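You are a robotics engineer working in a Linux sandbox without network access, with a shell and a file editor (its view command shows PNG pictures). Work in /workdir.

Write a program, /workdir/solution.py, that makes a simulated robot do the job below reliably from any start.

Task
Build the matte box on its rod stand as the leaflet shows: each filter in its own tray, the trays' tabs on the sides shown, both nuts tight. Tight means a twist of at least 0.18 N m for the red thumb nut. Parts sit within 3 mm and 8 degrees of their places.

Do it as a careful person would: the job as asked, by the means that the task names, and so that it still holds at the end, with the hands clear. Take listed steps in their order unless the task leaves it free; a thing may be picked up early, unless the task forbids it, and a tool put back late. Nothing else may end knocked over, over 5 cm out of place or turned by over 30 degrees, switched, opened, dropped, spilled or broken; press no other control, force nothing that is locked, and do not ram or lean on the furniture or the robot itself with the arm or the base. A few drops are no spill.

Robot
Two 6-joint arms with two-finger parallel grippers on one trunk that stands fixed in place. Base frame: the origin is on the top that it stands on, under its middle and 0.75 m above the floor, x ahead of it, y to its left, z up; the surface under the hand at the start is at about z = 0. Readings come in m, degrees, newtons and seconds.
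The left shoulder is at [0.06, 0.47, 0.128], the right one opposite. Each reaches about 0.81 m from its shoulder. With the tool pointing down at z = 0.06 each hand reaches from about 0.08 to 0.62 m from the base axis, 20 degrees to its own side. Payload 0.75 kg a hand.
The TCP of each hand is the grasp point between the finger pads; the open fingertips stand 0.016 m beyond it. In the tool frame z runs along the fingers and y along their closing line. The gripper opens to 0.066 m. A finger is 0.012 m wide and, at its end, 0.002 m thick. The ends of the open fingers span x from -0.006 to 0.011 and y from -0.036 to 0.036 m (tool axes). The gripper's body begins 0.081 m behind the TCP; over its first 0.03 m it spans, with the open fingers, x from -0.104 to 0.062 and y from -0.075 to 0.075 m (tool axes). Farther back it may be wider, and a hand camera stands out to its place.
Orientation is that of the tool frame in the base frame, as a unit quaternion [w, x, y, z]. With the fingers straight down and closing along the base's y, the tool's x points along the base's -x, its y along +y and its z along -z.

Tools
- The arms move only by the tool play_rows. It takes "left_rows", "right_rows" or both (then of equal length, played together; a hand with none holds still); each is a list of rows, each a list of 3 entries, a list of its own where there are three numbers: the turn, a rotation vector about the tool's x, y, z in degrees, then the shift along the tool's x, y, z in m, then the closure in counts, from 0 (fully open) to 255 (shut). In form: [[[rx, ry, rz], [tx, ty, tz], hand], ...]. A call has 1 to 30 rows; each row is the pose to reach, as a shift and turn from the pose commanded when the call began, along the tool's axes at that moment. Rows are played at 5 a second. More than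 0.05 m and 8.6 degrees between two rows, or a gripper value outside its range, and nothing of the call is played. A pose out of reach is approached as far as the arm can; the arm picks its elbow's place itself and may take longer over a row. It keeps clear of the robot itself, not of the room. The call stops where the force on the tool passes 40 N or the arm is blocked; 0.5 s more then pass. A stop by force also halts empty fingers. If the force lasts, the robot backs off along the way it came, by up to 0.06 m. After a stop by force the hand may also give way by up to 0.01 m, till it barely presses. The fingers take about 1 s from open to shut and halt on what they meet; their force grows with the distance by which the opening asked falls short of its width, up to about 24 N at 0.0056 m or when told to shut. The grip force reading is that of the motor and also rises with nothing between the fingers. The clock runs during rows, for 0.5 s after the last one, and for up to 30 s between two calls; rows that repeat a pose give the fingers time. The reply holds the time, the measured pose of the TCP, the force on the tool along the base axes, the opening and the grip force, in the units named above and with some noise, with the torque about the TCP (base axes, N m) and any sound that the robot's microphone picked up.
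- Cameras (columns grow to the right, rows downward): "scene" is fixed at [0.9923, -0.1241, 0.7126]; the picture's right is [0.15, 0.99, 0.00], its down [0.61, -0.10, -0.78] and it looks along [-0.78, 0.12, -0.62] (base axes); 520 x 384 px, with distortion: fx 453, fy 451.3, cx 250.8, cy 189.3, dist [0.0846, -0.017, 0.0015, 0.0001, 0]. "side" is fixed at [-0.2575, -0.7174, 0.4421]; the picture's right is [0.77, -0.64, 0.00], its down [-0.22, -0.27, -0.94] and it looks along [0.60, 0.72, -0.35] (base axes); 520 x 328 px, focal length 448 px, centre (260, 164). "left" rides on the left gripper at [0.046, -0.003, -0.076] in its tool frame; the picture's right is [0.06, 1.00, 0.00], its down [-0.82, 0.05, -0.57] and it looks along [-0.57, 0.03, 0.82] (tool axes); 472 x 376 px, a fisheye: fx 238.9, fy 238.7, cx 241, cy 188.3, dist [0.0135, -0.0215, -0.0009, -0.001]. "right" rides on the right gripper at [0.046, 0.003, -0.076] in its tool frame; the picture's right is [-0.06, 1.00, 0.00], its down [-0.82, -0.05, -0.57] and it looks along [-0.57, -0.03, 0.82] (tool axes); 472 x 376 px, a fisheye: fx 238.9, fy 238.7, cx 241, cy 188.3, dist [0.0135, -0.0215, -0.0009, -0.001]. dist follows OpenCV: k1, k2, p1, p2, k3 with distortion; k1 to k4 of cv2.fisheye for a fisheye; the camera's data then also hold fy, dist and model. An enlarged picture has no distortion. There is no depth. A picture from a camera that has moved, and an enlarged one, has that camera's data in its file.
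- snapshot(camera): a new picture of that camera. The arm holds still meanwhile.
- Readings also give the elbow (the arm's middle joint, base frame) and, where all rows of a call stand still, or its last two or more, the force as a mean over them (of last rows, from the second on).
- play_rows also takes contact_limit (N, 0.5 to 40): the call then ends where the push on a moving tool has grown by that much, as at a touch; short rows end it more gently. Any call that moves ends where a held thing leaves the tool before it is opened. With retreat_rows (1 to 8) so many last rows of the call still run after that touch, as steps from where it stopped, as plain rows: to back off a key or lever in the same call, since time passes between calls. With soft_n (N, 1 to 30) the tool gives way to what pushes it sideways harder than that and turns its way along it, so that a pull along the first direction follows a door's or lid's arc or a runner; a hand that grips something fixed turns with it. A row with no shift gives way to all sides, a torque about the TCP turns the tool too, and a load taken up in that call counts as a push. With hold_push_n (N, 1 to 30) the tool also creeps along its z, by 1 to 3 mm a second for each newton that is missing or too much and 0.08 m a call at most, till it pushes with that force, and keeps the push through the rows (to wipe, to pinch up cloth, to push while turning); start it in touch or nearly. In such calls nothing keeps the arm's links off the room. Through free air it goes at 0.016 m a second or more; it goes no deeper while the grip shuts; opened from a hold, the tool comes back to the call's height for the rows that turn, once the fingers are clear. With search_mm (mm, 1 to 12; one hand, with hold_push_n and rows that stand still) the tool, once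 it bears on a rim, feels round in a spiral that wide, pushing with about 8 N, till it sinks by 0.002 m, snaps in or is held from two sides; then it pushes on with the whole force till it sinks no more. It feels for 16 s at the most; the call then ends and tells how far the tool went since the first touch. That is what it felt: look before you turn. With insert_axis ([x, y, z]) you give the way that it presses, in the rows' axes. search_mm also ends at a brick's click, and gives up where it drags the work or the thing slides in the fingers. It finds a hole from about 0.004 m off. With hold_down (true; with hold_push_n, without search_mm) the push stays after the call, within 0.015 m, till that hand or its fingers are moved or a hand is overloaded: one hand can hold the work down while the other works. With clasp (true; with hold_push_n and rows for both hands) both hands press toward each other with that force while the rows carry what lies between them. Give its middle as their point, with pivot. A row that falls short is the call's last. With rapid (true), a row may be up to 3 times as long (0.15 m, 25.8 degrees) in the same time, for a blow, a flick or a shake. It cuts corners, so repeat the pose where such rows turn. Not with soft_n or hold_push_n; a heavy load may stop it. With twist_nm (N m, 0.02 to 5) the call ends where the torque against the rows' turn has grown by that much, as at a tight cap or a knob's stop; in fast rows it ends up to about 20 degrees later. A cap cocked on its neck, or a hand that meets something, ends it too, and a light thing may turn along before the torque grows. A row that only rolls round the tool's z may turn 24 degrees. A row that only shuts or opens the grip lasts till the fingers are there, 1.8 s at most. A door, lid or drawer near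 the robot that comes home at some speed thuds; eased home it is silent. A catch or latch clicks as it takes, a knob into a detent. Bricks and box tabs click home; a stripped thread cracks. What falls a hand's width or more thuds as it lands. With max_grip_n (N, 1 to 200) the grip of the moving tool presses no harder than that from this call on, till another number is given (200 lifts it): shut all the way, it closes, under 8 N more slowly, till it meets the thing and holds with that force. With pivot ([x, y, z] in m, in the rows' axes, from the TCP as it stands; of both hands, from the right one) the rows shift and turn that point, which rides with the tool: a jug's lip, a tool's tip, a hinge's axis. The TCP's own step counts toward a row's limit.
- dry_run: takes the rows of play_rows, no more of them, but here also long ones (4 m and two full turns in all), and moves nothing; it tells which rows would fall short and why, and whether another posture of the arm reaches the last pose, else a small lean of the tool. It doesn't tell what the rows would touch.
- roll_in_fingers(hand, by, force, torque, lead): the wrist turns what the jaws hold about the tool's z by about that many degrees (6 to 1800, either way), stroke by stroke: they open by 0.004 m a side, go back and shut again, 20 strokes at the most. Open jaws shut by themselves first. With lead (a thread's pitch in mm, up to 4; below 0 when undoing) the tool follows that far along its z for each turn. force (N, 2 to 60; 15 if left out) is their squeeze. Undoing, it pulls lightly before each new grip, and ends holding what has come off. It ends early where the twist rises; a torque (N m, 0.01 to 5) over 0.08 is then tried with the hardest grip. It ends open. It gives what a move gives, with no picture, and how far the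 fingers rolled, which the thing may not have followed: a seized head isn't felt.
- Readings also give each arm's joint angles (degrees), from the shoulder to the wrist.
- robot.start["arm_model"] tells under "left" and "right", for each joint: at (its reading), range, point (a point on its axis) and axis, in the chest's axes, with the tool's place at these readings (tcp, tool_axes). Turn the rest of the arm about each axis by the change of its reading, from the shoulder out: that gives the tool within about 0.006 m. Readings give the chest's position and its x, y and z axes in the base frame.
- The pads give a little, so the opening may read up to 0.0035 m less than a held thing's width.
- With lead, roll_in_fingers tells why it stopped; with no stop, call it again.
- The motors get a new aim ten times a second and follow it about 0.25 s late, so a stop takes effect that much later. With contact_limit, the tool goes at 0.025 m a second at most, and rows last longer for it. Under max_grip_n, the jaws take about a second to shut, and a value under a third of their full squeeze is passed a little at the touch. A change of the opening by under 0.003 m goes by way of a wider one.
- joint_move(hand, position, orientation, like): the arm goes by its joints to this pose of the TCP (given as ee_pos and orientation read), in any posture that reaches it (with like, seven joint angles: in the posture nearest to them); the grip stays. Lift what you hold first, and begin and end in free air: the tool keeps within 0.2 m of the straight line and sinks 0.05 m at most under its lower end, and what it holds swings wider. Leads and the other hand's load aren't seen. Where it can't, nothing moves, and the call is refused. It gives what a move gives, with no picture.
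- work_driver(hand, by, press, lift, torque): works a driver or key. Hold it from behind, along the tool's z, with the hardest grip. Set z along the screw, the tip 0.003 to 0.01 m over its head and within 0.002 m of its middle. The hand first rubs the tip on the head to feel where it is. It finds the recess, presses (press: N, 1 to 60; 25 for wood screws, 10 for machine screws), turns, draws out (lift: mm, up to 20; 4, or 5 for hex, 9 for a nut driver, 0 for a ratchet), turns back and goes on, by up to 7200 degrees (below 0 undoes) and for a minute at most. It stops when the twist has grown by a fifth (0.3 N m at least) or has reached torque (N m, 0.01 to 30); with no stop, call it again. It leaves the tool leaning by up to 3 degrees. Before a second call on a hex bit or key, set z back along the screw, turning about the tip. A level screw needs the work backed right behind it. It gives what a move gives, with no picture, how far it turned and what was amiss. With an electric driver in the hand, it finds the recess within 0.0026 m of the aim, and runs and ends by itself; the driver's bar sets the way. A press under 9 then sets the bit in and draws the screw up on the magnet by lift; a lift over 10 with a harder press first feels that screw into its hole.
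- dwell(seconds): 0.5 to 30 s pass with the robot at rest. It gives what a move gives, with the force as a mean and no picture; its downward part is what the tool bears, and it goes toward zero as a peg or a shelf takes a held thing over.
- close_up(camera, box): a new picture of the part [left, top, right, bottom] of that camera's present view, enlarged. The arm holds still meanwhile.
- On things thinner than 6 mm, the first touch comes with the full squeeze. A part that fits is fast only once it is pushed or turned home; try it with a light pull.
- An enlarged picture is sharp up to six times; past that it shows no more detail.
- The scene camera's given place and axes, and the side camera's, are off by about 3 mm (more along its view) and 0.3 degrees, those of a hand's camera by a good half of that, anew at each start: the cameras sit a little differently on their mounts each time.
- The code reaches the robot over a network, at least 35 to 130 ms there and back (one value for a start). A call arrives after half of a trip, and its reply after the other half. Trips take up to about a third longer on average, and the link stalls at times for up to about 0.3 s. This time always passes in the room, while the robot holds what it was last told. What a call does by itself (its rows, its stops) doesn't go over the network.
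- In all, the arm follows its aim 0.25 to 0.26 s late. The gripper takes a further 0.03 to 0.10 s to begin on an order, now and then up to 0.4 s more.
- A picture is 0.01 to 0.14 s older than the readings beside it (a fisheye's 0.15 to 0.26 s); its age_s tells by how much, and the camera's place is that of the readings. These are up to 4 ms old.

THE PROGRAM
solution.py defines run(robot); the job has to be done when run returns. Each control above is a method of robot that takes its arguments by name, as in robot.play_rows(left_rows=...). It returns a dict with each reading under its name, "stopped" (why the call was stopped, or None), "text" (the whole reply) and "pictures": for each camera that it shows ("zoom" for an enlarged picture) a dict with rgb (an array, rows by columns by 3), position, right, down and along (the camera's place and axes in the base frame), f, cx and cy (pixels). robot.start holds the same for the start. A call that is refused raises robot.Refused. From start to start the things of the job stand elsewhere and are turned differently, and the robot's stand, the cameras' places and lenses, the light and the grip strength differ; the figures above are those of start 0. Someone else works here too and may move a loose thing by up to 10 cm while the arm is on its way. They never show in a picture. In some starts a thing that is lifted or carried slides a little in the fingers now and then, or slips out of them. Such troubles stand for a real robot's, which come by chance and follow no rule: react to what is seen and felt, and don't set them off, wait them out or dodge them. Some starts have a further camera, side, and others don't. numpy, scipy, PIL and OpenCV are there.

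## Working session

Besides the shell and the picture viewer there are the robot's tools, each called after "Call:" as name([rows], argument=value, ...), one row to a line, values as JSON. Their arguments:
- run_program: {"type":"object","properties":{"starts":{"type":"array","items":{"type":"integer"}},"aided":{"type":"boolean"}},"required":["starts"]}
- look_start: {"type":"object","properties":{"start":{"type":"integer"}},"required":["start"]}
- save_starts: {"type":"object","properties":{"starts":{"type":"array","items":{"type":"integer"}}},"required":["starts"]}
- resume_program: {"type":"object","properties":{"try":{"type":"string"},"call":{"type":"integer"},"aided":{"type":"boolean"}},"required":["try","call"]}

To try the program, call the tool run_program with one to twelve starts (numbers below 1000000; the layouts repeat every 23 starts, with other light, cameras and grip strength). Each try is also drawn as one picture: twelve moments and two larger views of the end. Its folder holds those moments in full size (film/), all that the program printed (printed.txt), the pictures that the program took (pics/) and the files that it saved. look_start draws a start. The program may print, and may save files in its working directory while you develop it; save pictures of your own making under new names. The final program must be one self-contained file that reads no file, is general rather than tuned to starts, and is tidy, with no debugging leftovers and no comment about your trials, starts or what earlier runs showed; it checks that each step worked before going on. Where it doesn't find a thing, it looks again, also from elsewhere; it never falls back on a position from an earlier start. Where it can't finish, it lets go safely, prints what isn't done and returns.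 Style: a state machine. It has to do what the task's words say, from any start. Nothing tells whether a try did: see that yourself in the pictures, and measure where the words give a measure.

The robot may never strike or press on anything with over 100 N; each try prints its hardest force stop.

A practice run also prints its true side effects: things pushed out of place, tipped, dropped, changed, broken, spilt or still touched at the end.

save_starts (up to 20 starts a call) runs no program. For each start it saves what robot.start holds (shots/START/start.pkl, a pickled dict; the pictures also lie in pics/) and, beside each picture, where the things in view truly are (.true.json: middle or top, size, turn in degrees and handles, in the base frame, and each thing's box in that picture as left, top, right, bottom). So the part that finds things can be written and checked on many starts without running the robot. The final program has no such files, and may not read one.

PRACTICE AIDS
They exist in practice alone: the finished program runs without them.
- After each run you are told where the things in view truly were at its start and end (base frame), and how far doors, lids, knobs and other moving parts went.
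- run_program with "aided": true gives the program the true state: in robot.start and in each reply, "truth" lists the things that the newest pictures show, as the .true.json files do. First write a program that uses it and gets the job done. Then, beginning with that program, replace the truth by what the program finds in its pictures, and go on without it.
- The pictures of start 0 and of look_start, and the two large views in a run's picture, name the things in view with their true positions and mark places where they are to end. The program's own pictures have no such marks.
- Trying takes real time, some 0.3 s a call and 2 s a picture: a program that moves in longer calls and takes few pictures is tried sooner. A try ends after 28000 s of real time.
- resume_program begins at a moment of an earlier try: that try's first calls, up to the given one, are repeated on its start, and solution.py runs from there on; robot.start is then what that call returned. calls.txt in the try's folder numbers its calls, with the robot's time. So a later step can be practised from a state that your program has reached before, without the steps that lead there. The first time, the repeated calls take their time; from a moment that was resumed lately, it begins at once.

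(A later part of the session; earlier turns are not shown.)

```bash
cd /workdir; ls; wc -l src/*.py dev/*.py
```

```text
dev
last.sh
mont.py
pics
runs
shots
solution.py
src
start0
tab.py
view
    96 src/a_geom.py
   154 src/b_solid.py
    60 src/c_models.py
   370 src/d_vision.py
    76 src/e_kin.py
   231 src/f_arm.py
   305 src/g_world.py
   174 src/gg_find.py
   235 src/h_plan.py
   172 src/i_skills.py
    13 dev/a_flex.py
    40 dev/a_flex2.py
    23 dev/a_fric.py
    54 dev/base.py
    17 dev/c_board.py
    19 dev/c_flag.py
     7 dev/c_flag2.py
    19 dev/c_flag3.py
    29 dev/c_hous.py
    13 dev/c_stand.py
    48 dev/cal2.py
    64 dev/calib.py
    27 dev/fing.py
    37 dev/m1.py
    58 dev/models0.py
     9 dev/replay.py
   107 dev/run.py
     9 dev/sim.py
    27 dev/t_board.py
    27 dev/t_find.py
     9 dev/t_orient.py
    13 dev/t_plan.py
    14 dev/t_plan2.py
    12 dev/t_scan.py
    30 dev/v.py
  2598 total
```

```bash
cd /workdir; cat src/a_geom.py src/b_solid.py
```

```text
from functools import cached_property
from itertools import product

import cv2
import numpy as np
from scipy.sparse.csgraph import dijkstra
from scipy.spatial.transform import Rotation

MM = 1e-3
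DEG = np.pi / 180
UP = np.array([0.0, 0.0, 1.0])


# ---------------------------------------------------------------- poses (4 x 4 matrices)

def unit(v):
    v = np.asarray(v, float)
    return v / (np.linalg.norm(v, axis=-1, keepdims=True) + 1e-12)


def pose(rotation=None, position=(0, 0, 0)):
    T = np.eye(4)
    if rotation is not None:
        T[:3, :3] = rotation
    T[:3, 3] = position
    return T


def shift(x=0.0, y=0.0, z=0.0):
    return pose(None, (x, y, z))


def rotvec_matrix(v):
    return cv2.Rodrigues(np.asarray(v, float))[0]


def matrix_rotvec(R):
    return Rotation.from_matrix(R).as_rotvec()


def turn(axis, degrees):
    axis = np.eye(3)["xyz".index(axis)] if isinstance(axis, str) else unit(axis)
    return pose(rotvec_matrix(axis * degrees * DEG))


def inv(T):
    return pose(T[:3, :3].T, -T[:3, :3].T @ T[:3, 3])


def apply(T, points):
    return np.asarray(points, float) @ T[:3, :3].T + T[:3, 3]


def from_twist(v):
    return pose(rotvec_matrix(v[3:]), v[:3])


def to_twist(T):
    return np.r_[T[:3, 3], matrix_rotvec(T[:3, :3])]


def adjoint(T):
    """Takes twists along the axes of this pose to those of its parent frame."""
    A = np.kron(np.eye(2), T[:3, :3])
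    A[:3, 3:] = np.cross(T[:3, 3], T[:3, :3].T).T
    return A


def blend(A, B, s):
    return A @ from_twist(s * to_twist(inv(A) @ B))


def gap(A, B):
    """Distance (m) and angle (degrees) between two poses."""
    v = to_twist(inv(A) @ B)
    return np.linalg.norm(v[:3]), np.linalg.norm(v[3:]) / DEG


def heading(T):
    return np.arctan2(T[1, 0] - T[0, 1], T[0, 0] + T[1, 1]) / DEG


def lean(T):
    return np.arccos(np.clip(T[2, 2], -1, 1)) / DEG


def wrap(degrees):
    return (degrees + 180.0) % 360.0 - 180.0


def around(point, radius):
    return np.asarray(point) + radius * np.vstack([np.eye(3), -np.eye(3)])


def note(*words):
    pass
# ---------------------------------------------------------------- solids

FLAT, CONVEX, ROUND = range(3)


class Piece:
    """A convex solid lofted between two polygons given in mm."""

    def __init__(self, low, high, bevel=0.0, smooth=False, bore=None, drawn=True):
        n = len(low)
        self.points = np.vstack([low, high]).astype(float) * MM
        self.bevel, self.bore, self.drawn = bevel * MM, bore, drawn
        faces = [list(range(n)), list(range(n, 2 * n))]
        faces += [[i, (i + 1) % n, n + (i + 1) % n, n + i] for i in range(n)]
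        normals, offsets = [], []
        for face in faces:
            corners = self.points[face]
            middle = corners.mean(0)
            normal = unit(np.cross(corners - middle, np.roll(corners, -1, 0) - middle).sum(0) * 1e6)
            normal *= np.sign(normal @ (middle - self.points.mean(0)))
            normals.append(normal)
            offsets.append(normal @ middle)
        self.normals, self.offsets = np.array(normals), np.array(offsets)
        self.edges = []
        for i in range(n):
            j = (i + 1) % n
            self.edges += [(i, j, 0, 2 + i, False), (n + i, n + j, 1, 2 + i, False),
                           (j, n + j, 2 + i, 2 + j, smooth)]


def prism(outline, axis, low, high, **options):
    """A polygon drawn out along an axis; its coordinates are the two other axes in order."""
    return Piece(*(np.insert(np.array(outline, float), "xyz".index(axis), level, axis=1)
                   for level in (low, high)), **options)


def box(x0, x1, y0, y1, z0, z1, **options):
    return prism([(x0, y0), (x1, y0), (x1, y1), (x0, y1)], "z", z0, z1, **options)


def circle(a, b, radius, n=24):
    angle = np.arange(n) * 2 * np.pi / n
    radius = radius * 2 / (1 + np.cos(np.pi / n))
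    return np.c_[a + radius * np.cos(angle), b + radius * np.sin(angle)]


def rod(a, b, radius, axis, low, high, n=24, **options):
    return prism(circle(a, b, radius, n), axis, low, high, smooth=True, **options)


def ring(a, b, radius, axis, level, n=24):
    """The line segments of a circle that is drawn on a face."""
    points = np.insert(circle(a, b, radius, n), "xyz".index(axis), level, axis=1)
    return list(zip(points, np.roll(points, -1, 0)))


def frame(corners):
    """The line segments of a polygon that is drawn on a face."""
    return list(zip(corners, corners[1:] + corners[:1]))


class Shape:
    """A rigid thing: convex pieces, the edges of their union, and lines drawn on their faces."""

    def __init__(self, pieces, lines=(), crispness=1.0):
        self.pieces, self.lines, self.crispness = pieces, list(lines), crispness
        self.points = np.vstack([p.points for p in pieces])
        self.low, self.high = self.points.min(0), self.points.max(0)
        self.middle = (self.low + self.high) / 2
        self.radius = np.linalg.norm(self.points - self.middle, axis=1).max()
        self.normals = np.vstack([p.normals for p in pieces]).astype(np.float32)
        self.offsets = np.concatenate([p.offsets for p in pieces]).astype(np.float32)
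        self.first = np.cumsum([0] + [len(p.offsets) for p in pieces[:-1]])

    @cached_property
    def samples(self):
        """Points along the edges of the pieces."""
        runs = [np.linspace(p.points[i], p.points[j], 2 + int(np.linalg.norm(p.points[i] - p.points[j]) / (9 * MM)))
                for p in self.pieces for i, j, *_ in p.edges]
        points = np.vstack([self.points] + runs)
        return points[np.unique(np.round(points / (2 * MM)), axis=0, return_index=True)[1]]

    def distance(self, points):
        """A lower bound of the points' distance from the solid; below zero inside."""
        height = np.asarray(points, np.float32) @ self.normals.T - self.offsets
        return np.maximum.reduceat(height, self.first, axis=1).min(1)

    def blocks(self, points, eye):
        """Which of the points the solid hides from the eye."""
        hidden = np.zeros(len(points), bool)
        ray = eye - points
        along = np.clip(((self.middle - points) * ray).sum(1) / (ray * ray).sum(1), 0, 1)
        near = np.linalg.norm(points + along[:, None] * ray - self.middle, axis=1) < self.radius
        if not near.any():
            return hidden
        points, ray = points[near], ray[near]
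        height = points.astype(np.float32) @ self.normals.T - self.offsets
        slope = ray.astype(np.float32) @ self.normals.T
        slope[np.abs(slope) < 1e-9] = 1e-9
        t = -height / slope
        enter = np.maximum.reduceat(np.where(slope < 0, t, 0), self.first, axis=1)
        leave = np.minimum.reduceat(np.where(slope > 0, t, 1), self.first, axis=1)
        hit = leave > enter
        for k, piece in enumerate(self.pieces):
            if piece.bore is not None:
                y, z, radius = np.array(piece.bore) * MM
                ends = [points + s[:, k, None] * ray for s in (enter, leave)]
                hit[:, k] &= np.maximum(*(np.hypot(e[:, 1] - y, e[:, 2] - z) for e in ends)) > radius + 0.3 * MM
        hidden[near] = hit.any(1)
        return hidden

    @cached_property
    def edges(self):
        """Arrays over the edges: ends a and b, face normals n1 and n2, the free side, the bevel and the kind."""
        rows = [row for k, piece in enumerate(self.pieces) if piece.drawn for row in self._edges_of(k, piece)]
        for k, (a, b) in enumerate(self.lines):
            a, b = np.array(a) * MM, np.array(b) * MM
            ways = np.vstack([np.eye(3), -np.eye(3)])
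            free = ways[np.argmax(self.distance((a + b) / 2 + 0.3 * MM * ways))]
            rows.append((a, b, free, free, free, 0.0, FLAT, (-1, k, 0, 0.0, 1.0)))
        names = ("a", "b", "n1", "n2", "free", "bevel", "kind", "source")
        return {name: np.array(column) for name, column in zip(names, zip(*rows))}

    def _edges_of(self, index, piece):
        for i, j, f1, f2, smooth in piece.edges:
            a, b, n1, n2 = piece.points[i], piece.points[j], piece.normals[f1], piece.normals[f2]
            count = int(np.clip(np.linalg.norm(b - a) / MM, 1, 120))
            probes = a + ((np.arange(count) + 0.5) / count)[:, None] * (b - a)
            duals = np.linalg.pinv(np.array([n1, n2])).T
            sides = np.array([duals[0] - duals[1], duals[1] - duals[0], duals[0] + duals[1]])
            filled = np.array([self.distance(probes + 0.05 * MM * side) < 0 for side in sides])
            code = np.where(~filled.any(0), 3, np.where(filled.sum(0) == 2, np.argmin(filled, 0), -1))
            cuts = np.r_[0, np.flatnonzero(np.diff(code)) + 1, count]
            for start, end in zip(cuts[:-1], cuts[1:]):
                if code[start] < 0 or (smooth and code[start] != 3):
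                    continue
                convex = code[start] == 3
                s0, s1 = start / count, end / count
                yield (a + s0 * (b - a), a + s1 * (b - a), n1, n2, unit(sides[min(code[start], 2)]),
                       piece.bevel if convex and not smooth else 0.0,
                       ROUND if smooth else CONVEX if convex else FLAT, (index, i, j, s0, s1))


def clearance(a, b, a_in_b, enough):
    """About how far two shapes are apart, up to enough."""
    for one, other, T in ((a, b, a_in_b), (b, a, inv(a_in_b))):
        points = apply(T, one.samples)
        near = ((points > other.low - enough) & (points < other.high + enough)).all(1)
        if near.any():
            enough = min(enough, float(other.distance(points[near]).min()))
    return enough
```

```bash
cd /workdir; cat src/c_models.py
```

```text
# ---------------------------------------------------------------- the kit and the robot, in mm
# A part's frame has its origin under its middle, z up, and x toward the front of the finished matte box.
# The board's frame has its origin in the middle of its top, and x toward the leaflet.

SIDES = (-1, 1)


def rack(length, width, height, wall):
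    return Shape([box(s * (width / 2 - wall), s * width / 2, -length / 2, length / 2, 0, height, bevel=0.5) for s in SIDES]
                 + [box(wall - width / 2, width / 2 - wall, s * (length / 2 - wall), s * length / 2, 0, height, bevel=0.5)
                    for s in SIDES])


def finger(s):
    def section(z, x0, x1, inner, outer):
        return [(x0, s * inner, z), (x1, s * inner, z), (x1, s * outer, z), (x0, s * outer, z)]

    tip, waist, root = section(16, -0.7, 9.2, -0.76, 0.3), section(-30, -16.2, 18.3, 3.25, 20.4), section(-60, -31, 22, 5, 27)
    return Shape([Piece(tip, waist), Piece(waist, root, drawn=False), rod(19, -50, 13, "y", s * 5, s * 27, 8, drawn=False),
                  box(-27, 22, s * 5, s * 27, -81, -60, drawn=False)])


BOARD = Shape([box(-260, 260, -340, 340, -11, -1, bevel=2), box(-255, 255, -335, 335, -1, -0.2)], crispness=0.2)
LEAFLET = Shape([prism([(64.3, 0), (66.5, 0), (199, 264), (197, 265)], "y", -210, 210),
                 prism([(68, 0), (257, 0), (190, 245)], "y", -140, 140, drawn=False)])
TRAY_RACK, FILTER_RACK, FLAG_HOLDER = rack(124, 21.4, 20, 5), rack(112, 15.4, 20, 5), rack(49.6, 21.4, 16, 8)
FLAG_REST = Shape([box(-5, 5, -30, 30, 0, 39, bevel=0.8)])
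STAND = Shape([box(-105, 105, -50, 50, 0, 10.7, bevel=2), box(-73, 31.7, -47.8, 47.8, 17.3, 40.1, bevel=2),
               box(-105, -85.6, -44.4, 44.4, 10.7, 39.4, bevel=2)]
              + [rod(-50, s * 28, 3, "z", 40.1, 60, 12) for s in SIDES]
              + [rod(s * 30, 28.6, 7.5, "x", -85.6, 55.3, 16) for s in SIDES])
HOUSING = Shape([box(-49, 8.6, -46, 46, 0, 6, bevel=0.2), box(8.6, 13.3, -62, 62, 0, 106, bore=(0, 59, 40), bevel=0.1),
                 box(13.3, 49, -62, 62, 0, 6, bevel=0.5)]
                + [box(13.3, 49, s * 57, s * 62, 6, 106, bevel=0.7) for s in SIDES]
                + [box(x, x + 2.5, s * 50, s * 57, 6, 106, bevel=0.7) for s in SIDES for x in (24.7, 38.6, 46.5)],
                ring(0, 59, 40, "x", 8.6, 48) + ring(0, 59, 40, "x", 13.3, 48)
                + ring(-32, -28, 3.7, "z", 6, 12) + ring(-32, 28, 3.7, "z", 6, 12))
TRAY = Shape([box(-5, 5, -56, 56, 0, 5.4, bevel=1), box(-5, 5, 51, 78, 102, 130, bevel=1.3)]
             + [box(-5, 5, s * 51, s * 56, 5.4, 106, bevel=1) for s in SIDES]
             + [box(u * 2.7, u * 5, s * 46.3, s * 51, 5.4, 106, bevel=0.5) for s in SIDES for u in SIDES])
FILTER = Shape([box(-2, 2, -50, 50, 0, 100, bevel=0.4)])
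HOOD = Shape([box(-32, -28.3, -56, 56, 0, 100, bevel=0.4),
              Piece([(-28.3, -46, 0), (-28.3, 46, 0), (-28.3, 46, 97.3), (-28.3, -46, 97.3)],
                    [(32, -78, 0), (32, 78, 0), (32, 78, 108), (32, -78, 108)]),
              box(-7.7, 11.4, -22, 22, 97, 122, bevel=1)],
             frame([(-0.45, -16.5, 122), (4.2, -16.5, 122), (4.2, 16.5, 122), (-0.45, 16.5, 122)])
             + frame([(-32, -43.5, 8), (-32, 43.5, 8), (-32, 43.5, 92), (-32, -43.5, 92)]))
FLAG_PLATE = [(-29, -22.5), (-3, -75), (45, -75), (45, 75), (-3, 75), (-29, 22.5)]
FLAG = Shape([box(-45, -29, -20, 20, 17, 40, bevel=1.3), box(-39, -35, -16, 16, 0, 17, bevel=0.5),
              Piece(*([(x, y, z + (x + 29) * 0.32) for x, y in FLAG_PLATE] for z in (22, 24.3)))])
NUT = Shape([rod(0, 0, 13.1, "z", 4, 14, bevel=0.6), rod(0, 0, 10.5, "z", 0, 4)], ring(0, 0, 3.3, "z", 14, 12))

FINGERS = {s: finger(s) for s in SIDES}
HAND = Shape([box(-32, 22, -77, 77, -108, -81), box(22, 63, -16, 16, -104, -79), box(-38, 20, -32, 32, -200, -105),
              box(-108, -38, -28, 28, -148, -103)])
FOREARM = Shape([box(-30, 30, -38, 38, -20, 325)])
UPPER_ARM = Shape([box(-55, 45, -45, 45, -30, 335)])
ARM_BASE = Shape([rod(0, 0, 105, "z", -128, -50, 12), rod(0, 0, 65, "z", -50, 35, 12)])
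POLE = Shape([rod(0, 0, 55, "z", 0, 600, 12)])
```

```bash
cd /workdir; cat src/d_vision.py
```

```text
# ---------------------------------------------------------------- seeing: solids fitted to pictures

class Link:
    """One rigid step of a chain of frames. With a spread (mm, degrees) a fit may correct it."""

    def __init__(self, T, spread=None):
        self.T = np.array(T)
        self.trust(spread)

    def trust(self, spread, about=np.eye(4)):
        """Takes the present value as the expected one, within this spread along the axes of a frame on it."""
        self.expected = self.T.copy()
        self.weight = None
        if spread is not None:
            spread = np.r_[np.broadcast_to(spread[0], 3) * MM, np.broadcast_to(spread[1], 3) * DEG]
            root = adjoint(inv(about)) / spread[:, None]
            self.weight = root.T @ root
        return self


def chain_pose(chain):
    T = np.eye(4)
    for link in chain:
        T = T @ link.T
    return T


class Body:
    """A shape at the end of a chain of links. One that is not fitted only hides the others."""

    def __init__(self, shape, chain, fitted=True):
        self.shape, self.chain, self.fitted = shape, list(chain), fitted

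    @property
    def T(self):
        return chain_pose(self.chain)


def camera_pose(data):
    u, _, vt = np.linalg.svd(np.c_[data["right"], data["down"], data["along"]])
    return pose(u @ vt, data["position"])


class Picture:
    """An image, its lens, the chain of links that ends at the camera, and the bodies that may show in it."""

    def __init__(self, data, chain, bodies=()):
        self.data, self.rgb = data, np.asarray(data["rgb"])
        self.image = cv2.GaussianBlur(self.rgb.astype(np.float32), (0, 0), 0.8)
        self.size = np.array(self.rgb.shape[1::-1])
        self.focal = np.array([data["f"], data.get("fy") or data["f"]], float)
        self.centre = np.array([data["cx"], data["cy"]], float) - 0.5
        self.model, self.dist = data.get("model"), data.get("dist")
        self.chain, self.bodies = list(chain), list(bodies)
        self.free, self._maps = np.ones(self.rgb.shape[:2], bool), {}

    @property
    def T(self):
        return chain_pose(self.chain)

    def lens(self, p):
        """Pixels of points given in the camera's frame."""
        if self.model == "fisheye":
            r = np.hypot(p[..., 0], p[..., 1]) + 1e-12
            angle = np.minimum(np.arctan2(r, p[..., 2]), 1.5)
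            a2, k = angle * angle, self.dist
            xy = p[..., :2] * (angle * (1 + a2 * (k[0] + a2 * (k[1] + a2 * (k[2] + a2 * k[3])))) / r)[..., None]
        else:
            xy = p[..., :2] / np.maximum(p[..., 2:], 1e-3)
            if self.dist is not None:
                k1, k2, p1, p2, k3 = self.dist
                x, y = xy[..., 0], xy[..., 1]
                r2 = np.minimum(x * x + y * y, 1.5)
                gain = 1 + r2 * (k1 + r2 * (k2 + r2 * k3))
                xy = np.stack([x * gain + 2 * p1 * x * y + p2 * (r2 + 2 * x * x),
                               y * gain + p1 * (r2 + 2 * y * y) + 2 * p2 * x * y], -1)
        return xy * self.focal + self.centre

    def pixels(self, points):
        return self.lens(apply(inv(self.T), points))

    def rays(self, pixels):
        """Directions in the base frame through these pixels."""
        xy = ((np.asarray(pixels, float).reshape(-1, 1, 2)) - self.centre) / self.focal
        if self.model == "fisheye":
            xy = cv2.fisheye.undistortPoints(xy, np.eye(3), np.asarray(self.dist, float))
        elif self.dist is not None:
            xy = cv2.undistortPoints(xy, np.eye(3), np.asarray(self.dist, float))
        return unit(np.c_[xy.reshape(-1, 2), np.ones(len(xy))]) @ self.T[:3, :3].T

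    def inside(self, uv, margin=2):
        ok = ((uv >= margin) & (uv <= self.size - 1 - margin)).all(-1)
        if self.model == "fisheye":
            ok &= np.linalg.norm((uv - self.centre) / self.focal, axis=-1) < 0.97
        return ok

    def hidden(self, points, skip=None):
        """Which of these points (base frame) lie behind one of the bodies."""
        hidden, eye = np.zeros(len(points), bool), self.T[:3, 3]
        for body in self.bodies:
            if body is not skip and not hidden.all():
                back = inv(body.T)
                hidden[~hidden] = body.shape.blocks(apply(back, points[~hidden]), apply(back, eye))
        return hidden

    def orientation_maps(self, tolerance):
        """For eight directions, how clear an edge across that direction lies within the tolerance (px)."""
        if tolerance not in self._maps:
            soft = cv2.GaussianBlur(self.image, (0, 0), 0.7)
            gx, gy = (cv2.Sobel(soft, cv2.CV_32F, dx, 1 - dx, scale=1 / 8) for dx in (1, 0))
            xx, yy, xy = (gx * gx).mean(2), (gy * gy).mean(2), (gx * gy).mean(2)
            strength = np.sqrt(np.hypot(xx - yy, 2 * xy))
            strength = strength ** 2 / (strength ** 2 + 3.0 ** 2)
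            angle = 0.5 * np.arctan2(2 * xy, xx - yy)
            disc = cv2.getStructuringElement(cv2.MORPH_ELLIPSE, (2 * (tolerance // 2) + 1,) * 2)
            maps = []
            for k in range(8):
                response = cv2.dilate(strength * np.cos(angle - k * np.pi / 8) ** 16, disc)
                maps.append(cv2.GaussianBlur(response, (0, 0), tolerance / 2.5))
            maps = np.array(maps)
            self._maps[tolerance] = maps - 0.7 * maps.mean(0)
        return self._maps[tolerance]


class Marks:
    """Points on the edges of one body that a picture should show."""

    def __init__(self, picture, body, spacing, margin=2):
        self.picture, self.body = picture, body
        e = body.shape.edges
        to_camera = inv(picture.T) @ body.T
        eye = inv(to_camera)[:3, 3]
        view = unit(eye - (e["a"] + e["b"]) / 2)
        face1, face2 = (e["n1"] * view).sum(1), (e["n2"] * view).sum(1)
        outline = (face1 * face2 < 0) & (e["kind"] != FLAT)
        shown = np.where(e["kind"] == ROUND, outline, (e["kind"] == FLAT) | (np.maximum(face1, face2) > 0))
        depth = np.maximum(np.linalg.norm(eye - (e["a"] + e["b"]) / 2, axis=1), 0.05)
        length = np.linalg.norm(np.cross(e["b"] - e["a"], view), axis=1) / depth * picture.focal[0]
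        total = np.floor(np.cumsum(np.where(shown, np.minimum(length / spacing, 200), 0)) + 0.5).astype(int)
        counts = np.diff(np.r_[0, total])
        index = np.repeat(np.arange(len(counts)), counts)
        part = (np.arange(len(index)) - np.repeat(total - counts, counts) + 0.5) / counts[index]
        points = e["a"][index] + part[:, None] * (e["b"] - e["a"])[index]
        seen = apply(to_camera, points)
        keep = picture.inside(picture.lens(seen), margin) & (seen[:, 2] > 0.02)
        probes = apply(body.T, points[keep] + 0.15 * MM * e["free"][index[keep]])
        keep[keep] = ~picture.hidden(probes)
        index, points = index[keep], points[keep]
        self.index, self.part, self.outline = index, part[keep], outline[index]
        self.weights = np.where(self.outline, 1.0, 0.4)
        self.shares = body.shape.crispness * self.weights / np.hypot(1, counts[index] * spacing / 150)
        self.tangents = unit(e["b"] - e["a"])[index]
        self.outward = unit(np.cross(self.tangents, eye - points))
        self.outward *= np.where((self.outward * e["free"][index]).sum(1) < 0, -1, 1)[:, None]
        rounded = np.where(self.outline[:, None], self.outward, e["free"][index])
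        self.points = points + e["bevel"][index, None] * (rounded - (e["n1"] + e["n2"])[index])

    def __len__(self):
        return len(self.points)

    def project(self, T=None):
        """Pixels of the marks and the edges' normals there, pointing out of the body."""
        T = inv(self.picture.T) @ (self.body.T if T is None else T)
        uv = self.picture.lens(apply(T, self.points))
        along = unit(self.picture.lens(apply(T, self.points + 0.2 * MM * self.tangents)) - uv)
        out = self.picture.lens(apply(T, self.points + 0.2 * MM * self.outward)) - uv
        normal = along[:, ::-1] * (1, -1)
        return uv, normal * np.where((normal * out).sum(1) < 0, -1, 1)[:, None]

    def scan(self, reach):
        """Reads the picture across each mark and keeps the clearness and the place of the steps found."""
        self.origin, self.normal = self.project()
        steps = np.arange(-reach - 2, reach + 3, dtype=np.float32)
        line = self.origin[:, None] + steps[None, :, None] * self.normal[:, None]
        along = self.normal[:, None, ::-1] * (1, -1)
        profile = sum(cv2.remap(self.picture.image, (line + s * along).astype(np.float32), None, cv2.INTER_LINEAR,
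                                borderMode=cv2.BORDER_REPLICATE) for s in (-3, -1, 1, 3)) / 4
        slope = np.sqrt((((profile[:, 2:] - profile[:, :-2]) / 2) ** 2).mean(2))
        left, mid, right = slope[:, :-2], slope[:, 1:-1], slope[:, 2:]
        peak = (mid >= left) & (mid > right) & (mid > 1.0) & self.picture.inside(line[:, 2:-2], 1)
        self.places = steps[2:-2] + np.where(peak, 0.5 * (left - right) / np.minimum(left - 2 * mid + right, -1e-6), 0)
        self.clearness = np.where(peak, mid ** 2 / (mid ** 2 + 3.5 ** 2) * (1 + mid / 40), 0)

    def match(self, width):
        """For each mark, how far (px) the likely step lies from its present place, and how sure that is."""
        uv = self.picture.pixels(apply(self.body.T, self.points))
        offsets = self.places - ((uv - self.origin) * self.normal).sum(1)[:, None]
        odds = self.clearness * np.exp(-0.5 * (offsets / width) ** 2)
        best = odds.argmax(1)[:, None]
        top = np.take_along_axis(odds, best, 1)[:, 0]
        return np.take_along_axis(offsets, best, 1)[:, 0], top / (odds.sum(1) + 0.15)

    def jacobian(self, columns, size):
        """How each mark moves along its normal (px) with the twists of the links."""
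        camera = self.picture.T
        points = apply(self.body.T, self.points)
        seen = apply(inv(camera), points)
        uv = self.picture.lens(seen)
        slope = np.stack([((self.picture.lens(seen + 1e-6 * axis) - uv) * self.normal).sum(1) for axis in np.eye(3)], 1)
        slope = slope @ camera[:3, :3].T / 1e-6
        J = np.zeros((len(points), size))
        for chain, sign in ((self.body.chain, 1), (self.picture.chain, -1)):
            T = np.eye(4)
            for link in chain:
                T = T @ link.T
                if link in columns:
                    k = columns[link]
                    J[:, k:k + 3] += sign * slope @ T[:3, :3]
                    J[:, k + 3:k + 6] += sign * np.cross(points - T[:3, 3], slope) @ T[:3, :3]
        return J


def marks_of(pictures, spacing, margin=2):
    found = [Marks(p, body, spacing, margin) for p in pictures for body in p.bodies if body.fitted]
    return [m for m in found if len(m)]


class Fit:
    """Corrects the free links so that the bodies' edges lie on the steps in the pictures."""

    def __init__(self, pictures, widths=(6, 3, 1.5, 1), spacing=8):
        links = [link for p in pictures for chain in [p.chain] + [b.chain for b in p.bodies if b.fitted]
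                 for link in chain if link.weight is not None]
        self.columns = {link: 6 * k for k, link in enumerate(dict.fromkeys(links))}
        for width in widths:
            self.marks = marks_of(pictures, spacing)
            for m in self.marks:
                m.scan(int(3 * width) + 1)
            for narrowing in (1.0, 0.85, 0.7):
                self.step(max(width * narrowing, 0.9))

    def step(self, width):
        size = 6 * len(self.columns)
        H, g = np.zeros((size, size)), np.zeros(size)
        for link, k in self.columns.items():
            H[k:k + 6, k:k + 6] = link.weight
            g[k:k + 6] = link.weight @ to_twist(inv(link.T) @ link.expected)
        for m in self.marks:
            offset, sure = m.match(width)
            J = m.jacobian(self.columns, size)
            w = sure * m.shares / (1.0 + 0.5 * width) ** 2
            H += J.T @ (w[:, None] * J)
            g += J.T @ (w * offset)
        self.covariance = np.linalg.inv(H)
        delta = self.covariance @ g
        for link, k in self.columns.items():
            link.T = link.T @ from_twist(delta[k:k + 6])

    def support(self, shape=None, picture=None, width=1.2):
        """The share of a shape's outline that lies on a step, and the number of marks that this rests on."""
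        hits = [(np.abs(offset) < width)[m.outline] & (sure > 0.25)[m.outline] for m in self.marks
                if shape in (None, m.body.shape) and picture in (None, m.picture) for offset, sure in [m.match(width)]]
        hits = np.concatenate(hits) if hits else np.zeros(0)
        return hits.sum() / max(len(hits), 1), len(hits)

    def merit(self, shape=None):
        """How well all marks lie on steps, from 0 to 1."""
        hits, total = 0.0, 3.0
        for m in self.marks:
            if shape in (None, m.body.shape):
                offset, sure = m.match(1.0)
                hits += (np.minimum(2 * sure, 1) * np.exp(-0.5 * (offset / 0.9) ** 2)) @ m.shares
                total += m.shares.sum()
        return hits / total

    def doubts(self, link):
        """Twists of 1 mm along which the link is least well known."""
        k = self.columns[link]
        covariance = self.covariance[k:k + 6, k:k + 6]
        ways = np.linalg.eigh(covariance[:3, :3])[1].T[::-1]
        return [covariance[:, :3] @ way / (way @ covariance[:3, :3] @ way) * MM for way in ways]

    def spread(self, link):
        """The standard deviations of a link's twist (mm, degrees)."""
        k = self.columns[link]
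        return np.sqrt(np.diag(self.covariance)[k:k + 6]) / np.r_[[MM] * 3, [DEG] * 3]


def best_fit(pictures, link, starts, widths, spacing, shape=None, shakes=(), enough=1.0):
    """Fits from several poses of a link, then from poses so many mm off the best, and keeps the best."""
    links = [link for p in pictures for chain in [p.chain] + [b.chain for b in p.bodies] for link in chain
             if link.weight is not None]
    best = (-1.0, None, [link.T for link in links])

    def attempt(T, values, widths):
        for other, value in zip(links, values):
            other.T = value
        link.T = T
        fit = Fit(pictures, widths, spacing)
        return max(best, (fit.merit(shape), fit, [link.T for link in links]), key=lambda result: result[0])

    first = best[2]
    for T in starts:
        best = attempt(T, first, widths) if best[0] < enough else best
    for size, k, sign in product(shakes, (0, 1), SIDES):
        if best[0] < enough and link in best[1].columns:
            T = best[2][links.index(link)]
            best = attempt(T @ from_twist(sign * size * best[1].doubts(link)[k]), best[2], widths[-3:])
    for other, value in zip(links, best[2]):
        other.T = value
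    return best[1]


def direction_bins(normal):
    return np.round(np.arctan2(normal[..., 1], normal[..., 0]) / (np.pi / 8)).astype(int) % 8


def aim_camera(picture, link, degrees, rolls=(0,), tolerance=4):
    """Turns a link about its camera so that the bodies beyond that link fall on the picture's edges."""
    reach = int(picture.focal[0] * degrees * DEG) + 1
    marks = [m for m in marks_of([picture], 9, -reach // 2) if link not in m.body.chain]
    if not marks:
        return 0.0
    points = np.vstack([apply(inv(picture.T) @ m.body.T, m.points) for m in marks])
    bins = direction_bins(np.vstack([m.project()[1] for m in marks]))
    weights = np.concatenate([m.weights for m in marks])
    maps = picture.orientation_maps(tolerance)
    view = unit(unit(points).mean(0))
    across = unit(np.cross(view, (1, 0, 0)))
    axes = np.array([across, np.cross(view, across), view])
    step = 0.75 * tolerance / picture.focal[0] * (view[2] if picture.model is None else 1.0)
    grid = np.arange(-int(degrees * DEG / step), int(degrees * DEG / step) + 1) * step
    best = (-np.inf, None)
    for roll in rolls:
        turns = np.stack(np.meshgrid(grid, grid, [roll * DEG]), -1).reshape(-1, 3)
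        rolled = points @ rotvec_matrix(view * roll * DEG).T
        uv = picture.lens(rolled)
        flow = np.array([(picture.lens(rolled + 1e-4 * np.cross(a, rolled)) - uv) / 1e-4 for a in axes[:2]])
        moved = (uv + np.tensordot(turns[:, :2], flow, 1) + 0.5).astype(np.int32)
        u, v = moved[..., 0], moved[..., 1]
        ok = (u >= 0) & (v >= 0) & (u < picture.size[0]) & (v < picture.size[1])
        scores = (maps[bins, v * ok, u * ok] * ok) @ weights / weights.sum()
        if scores.max() > best[0]:
            best = (scores.max(), turns[scores.argmax()])
    swing = rotvec_matrix(best[1][:2] @ axes[:2]) @ rotvec_matrix(view * best[1][2])
    after = chain_pose(picture.chain[picture.chain.index(link) + 1:])
    link.T = link.T @ after @ pose(swing.T) @ inv(after)
    return best[0]


def search(pictures, link, poses, tile, step, tolerance):
    """Slides the bodies beyond a link over a square tile round each pose; gives (score, pose), the best first."""
    ticks = np.arange(-int(tile / 2 / step), int(tile / 2 / step) + 1) * step
    grid = np.array(list(product(ticks, ticks)))
    maps = [(p.orientation_maps(tolerance) - 0.08) * p.free for p in pictures]
    found = []
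    for link.T in poses:
        total, count = np.zeros(len(grid)), 10.0
        for picture, scores in zip(pictures, maps):
            for body in picture.bodies:
                m = Marks(picture, body, 1.5 * tolerance) if body.fitted and link in body.chain else ()
                if len(m):
                    uv, normal = m.project()
                    flow = np.array([picture.pixels(apply(body.T, m.points) + MM * way) - uv for way in np.eye(3)[:2]]) / MM
                    moved = np.clip(uv + np.tensordot(grid, flow, 1) + 0.5, 0, picture.size - 1).astype(np.int32)
                    total += scores[direction_bins(normal), moved[..., 1], moved[..., 0]] @ m.weights
                    count += m.weights.sum()
        found.append((total.max() / np.sqrt(count), shift(*grid[total.argmax()]) @ link.T))
    return sorted(found, key=lambda item: -item[0])


def distinct(found, distance, degrees, most):
    """The best poses that differ from one another."""
    poses = []
    for _, T in found:
        if all(apart > distance or angle > degrees for apart, angle in (gap(T, other) for other in poses)):
            poses.append(T)
        if len(poses) == most:
            break
    return poses
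```

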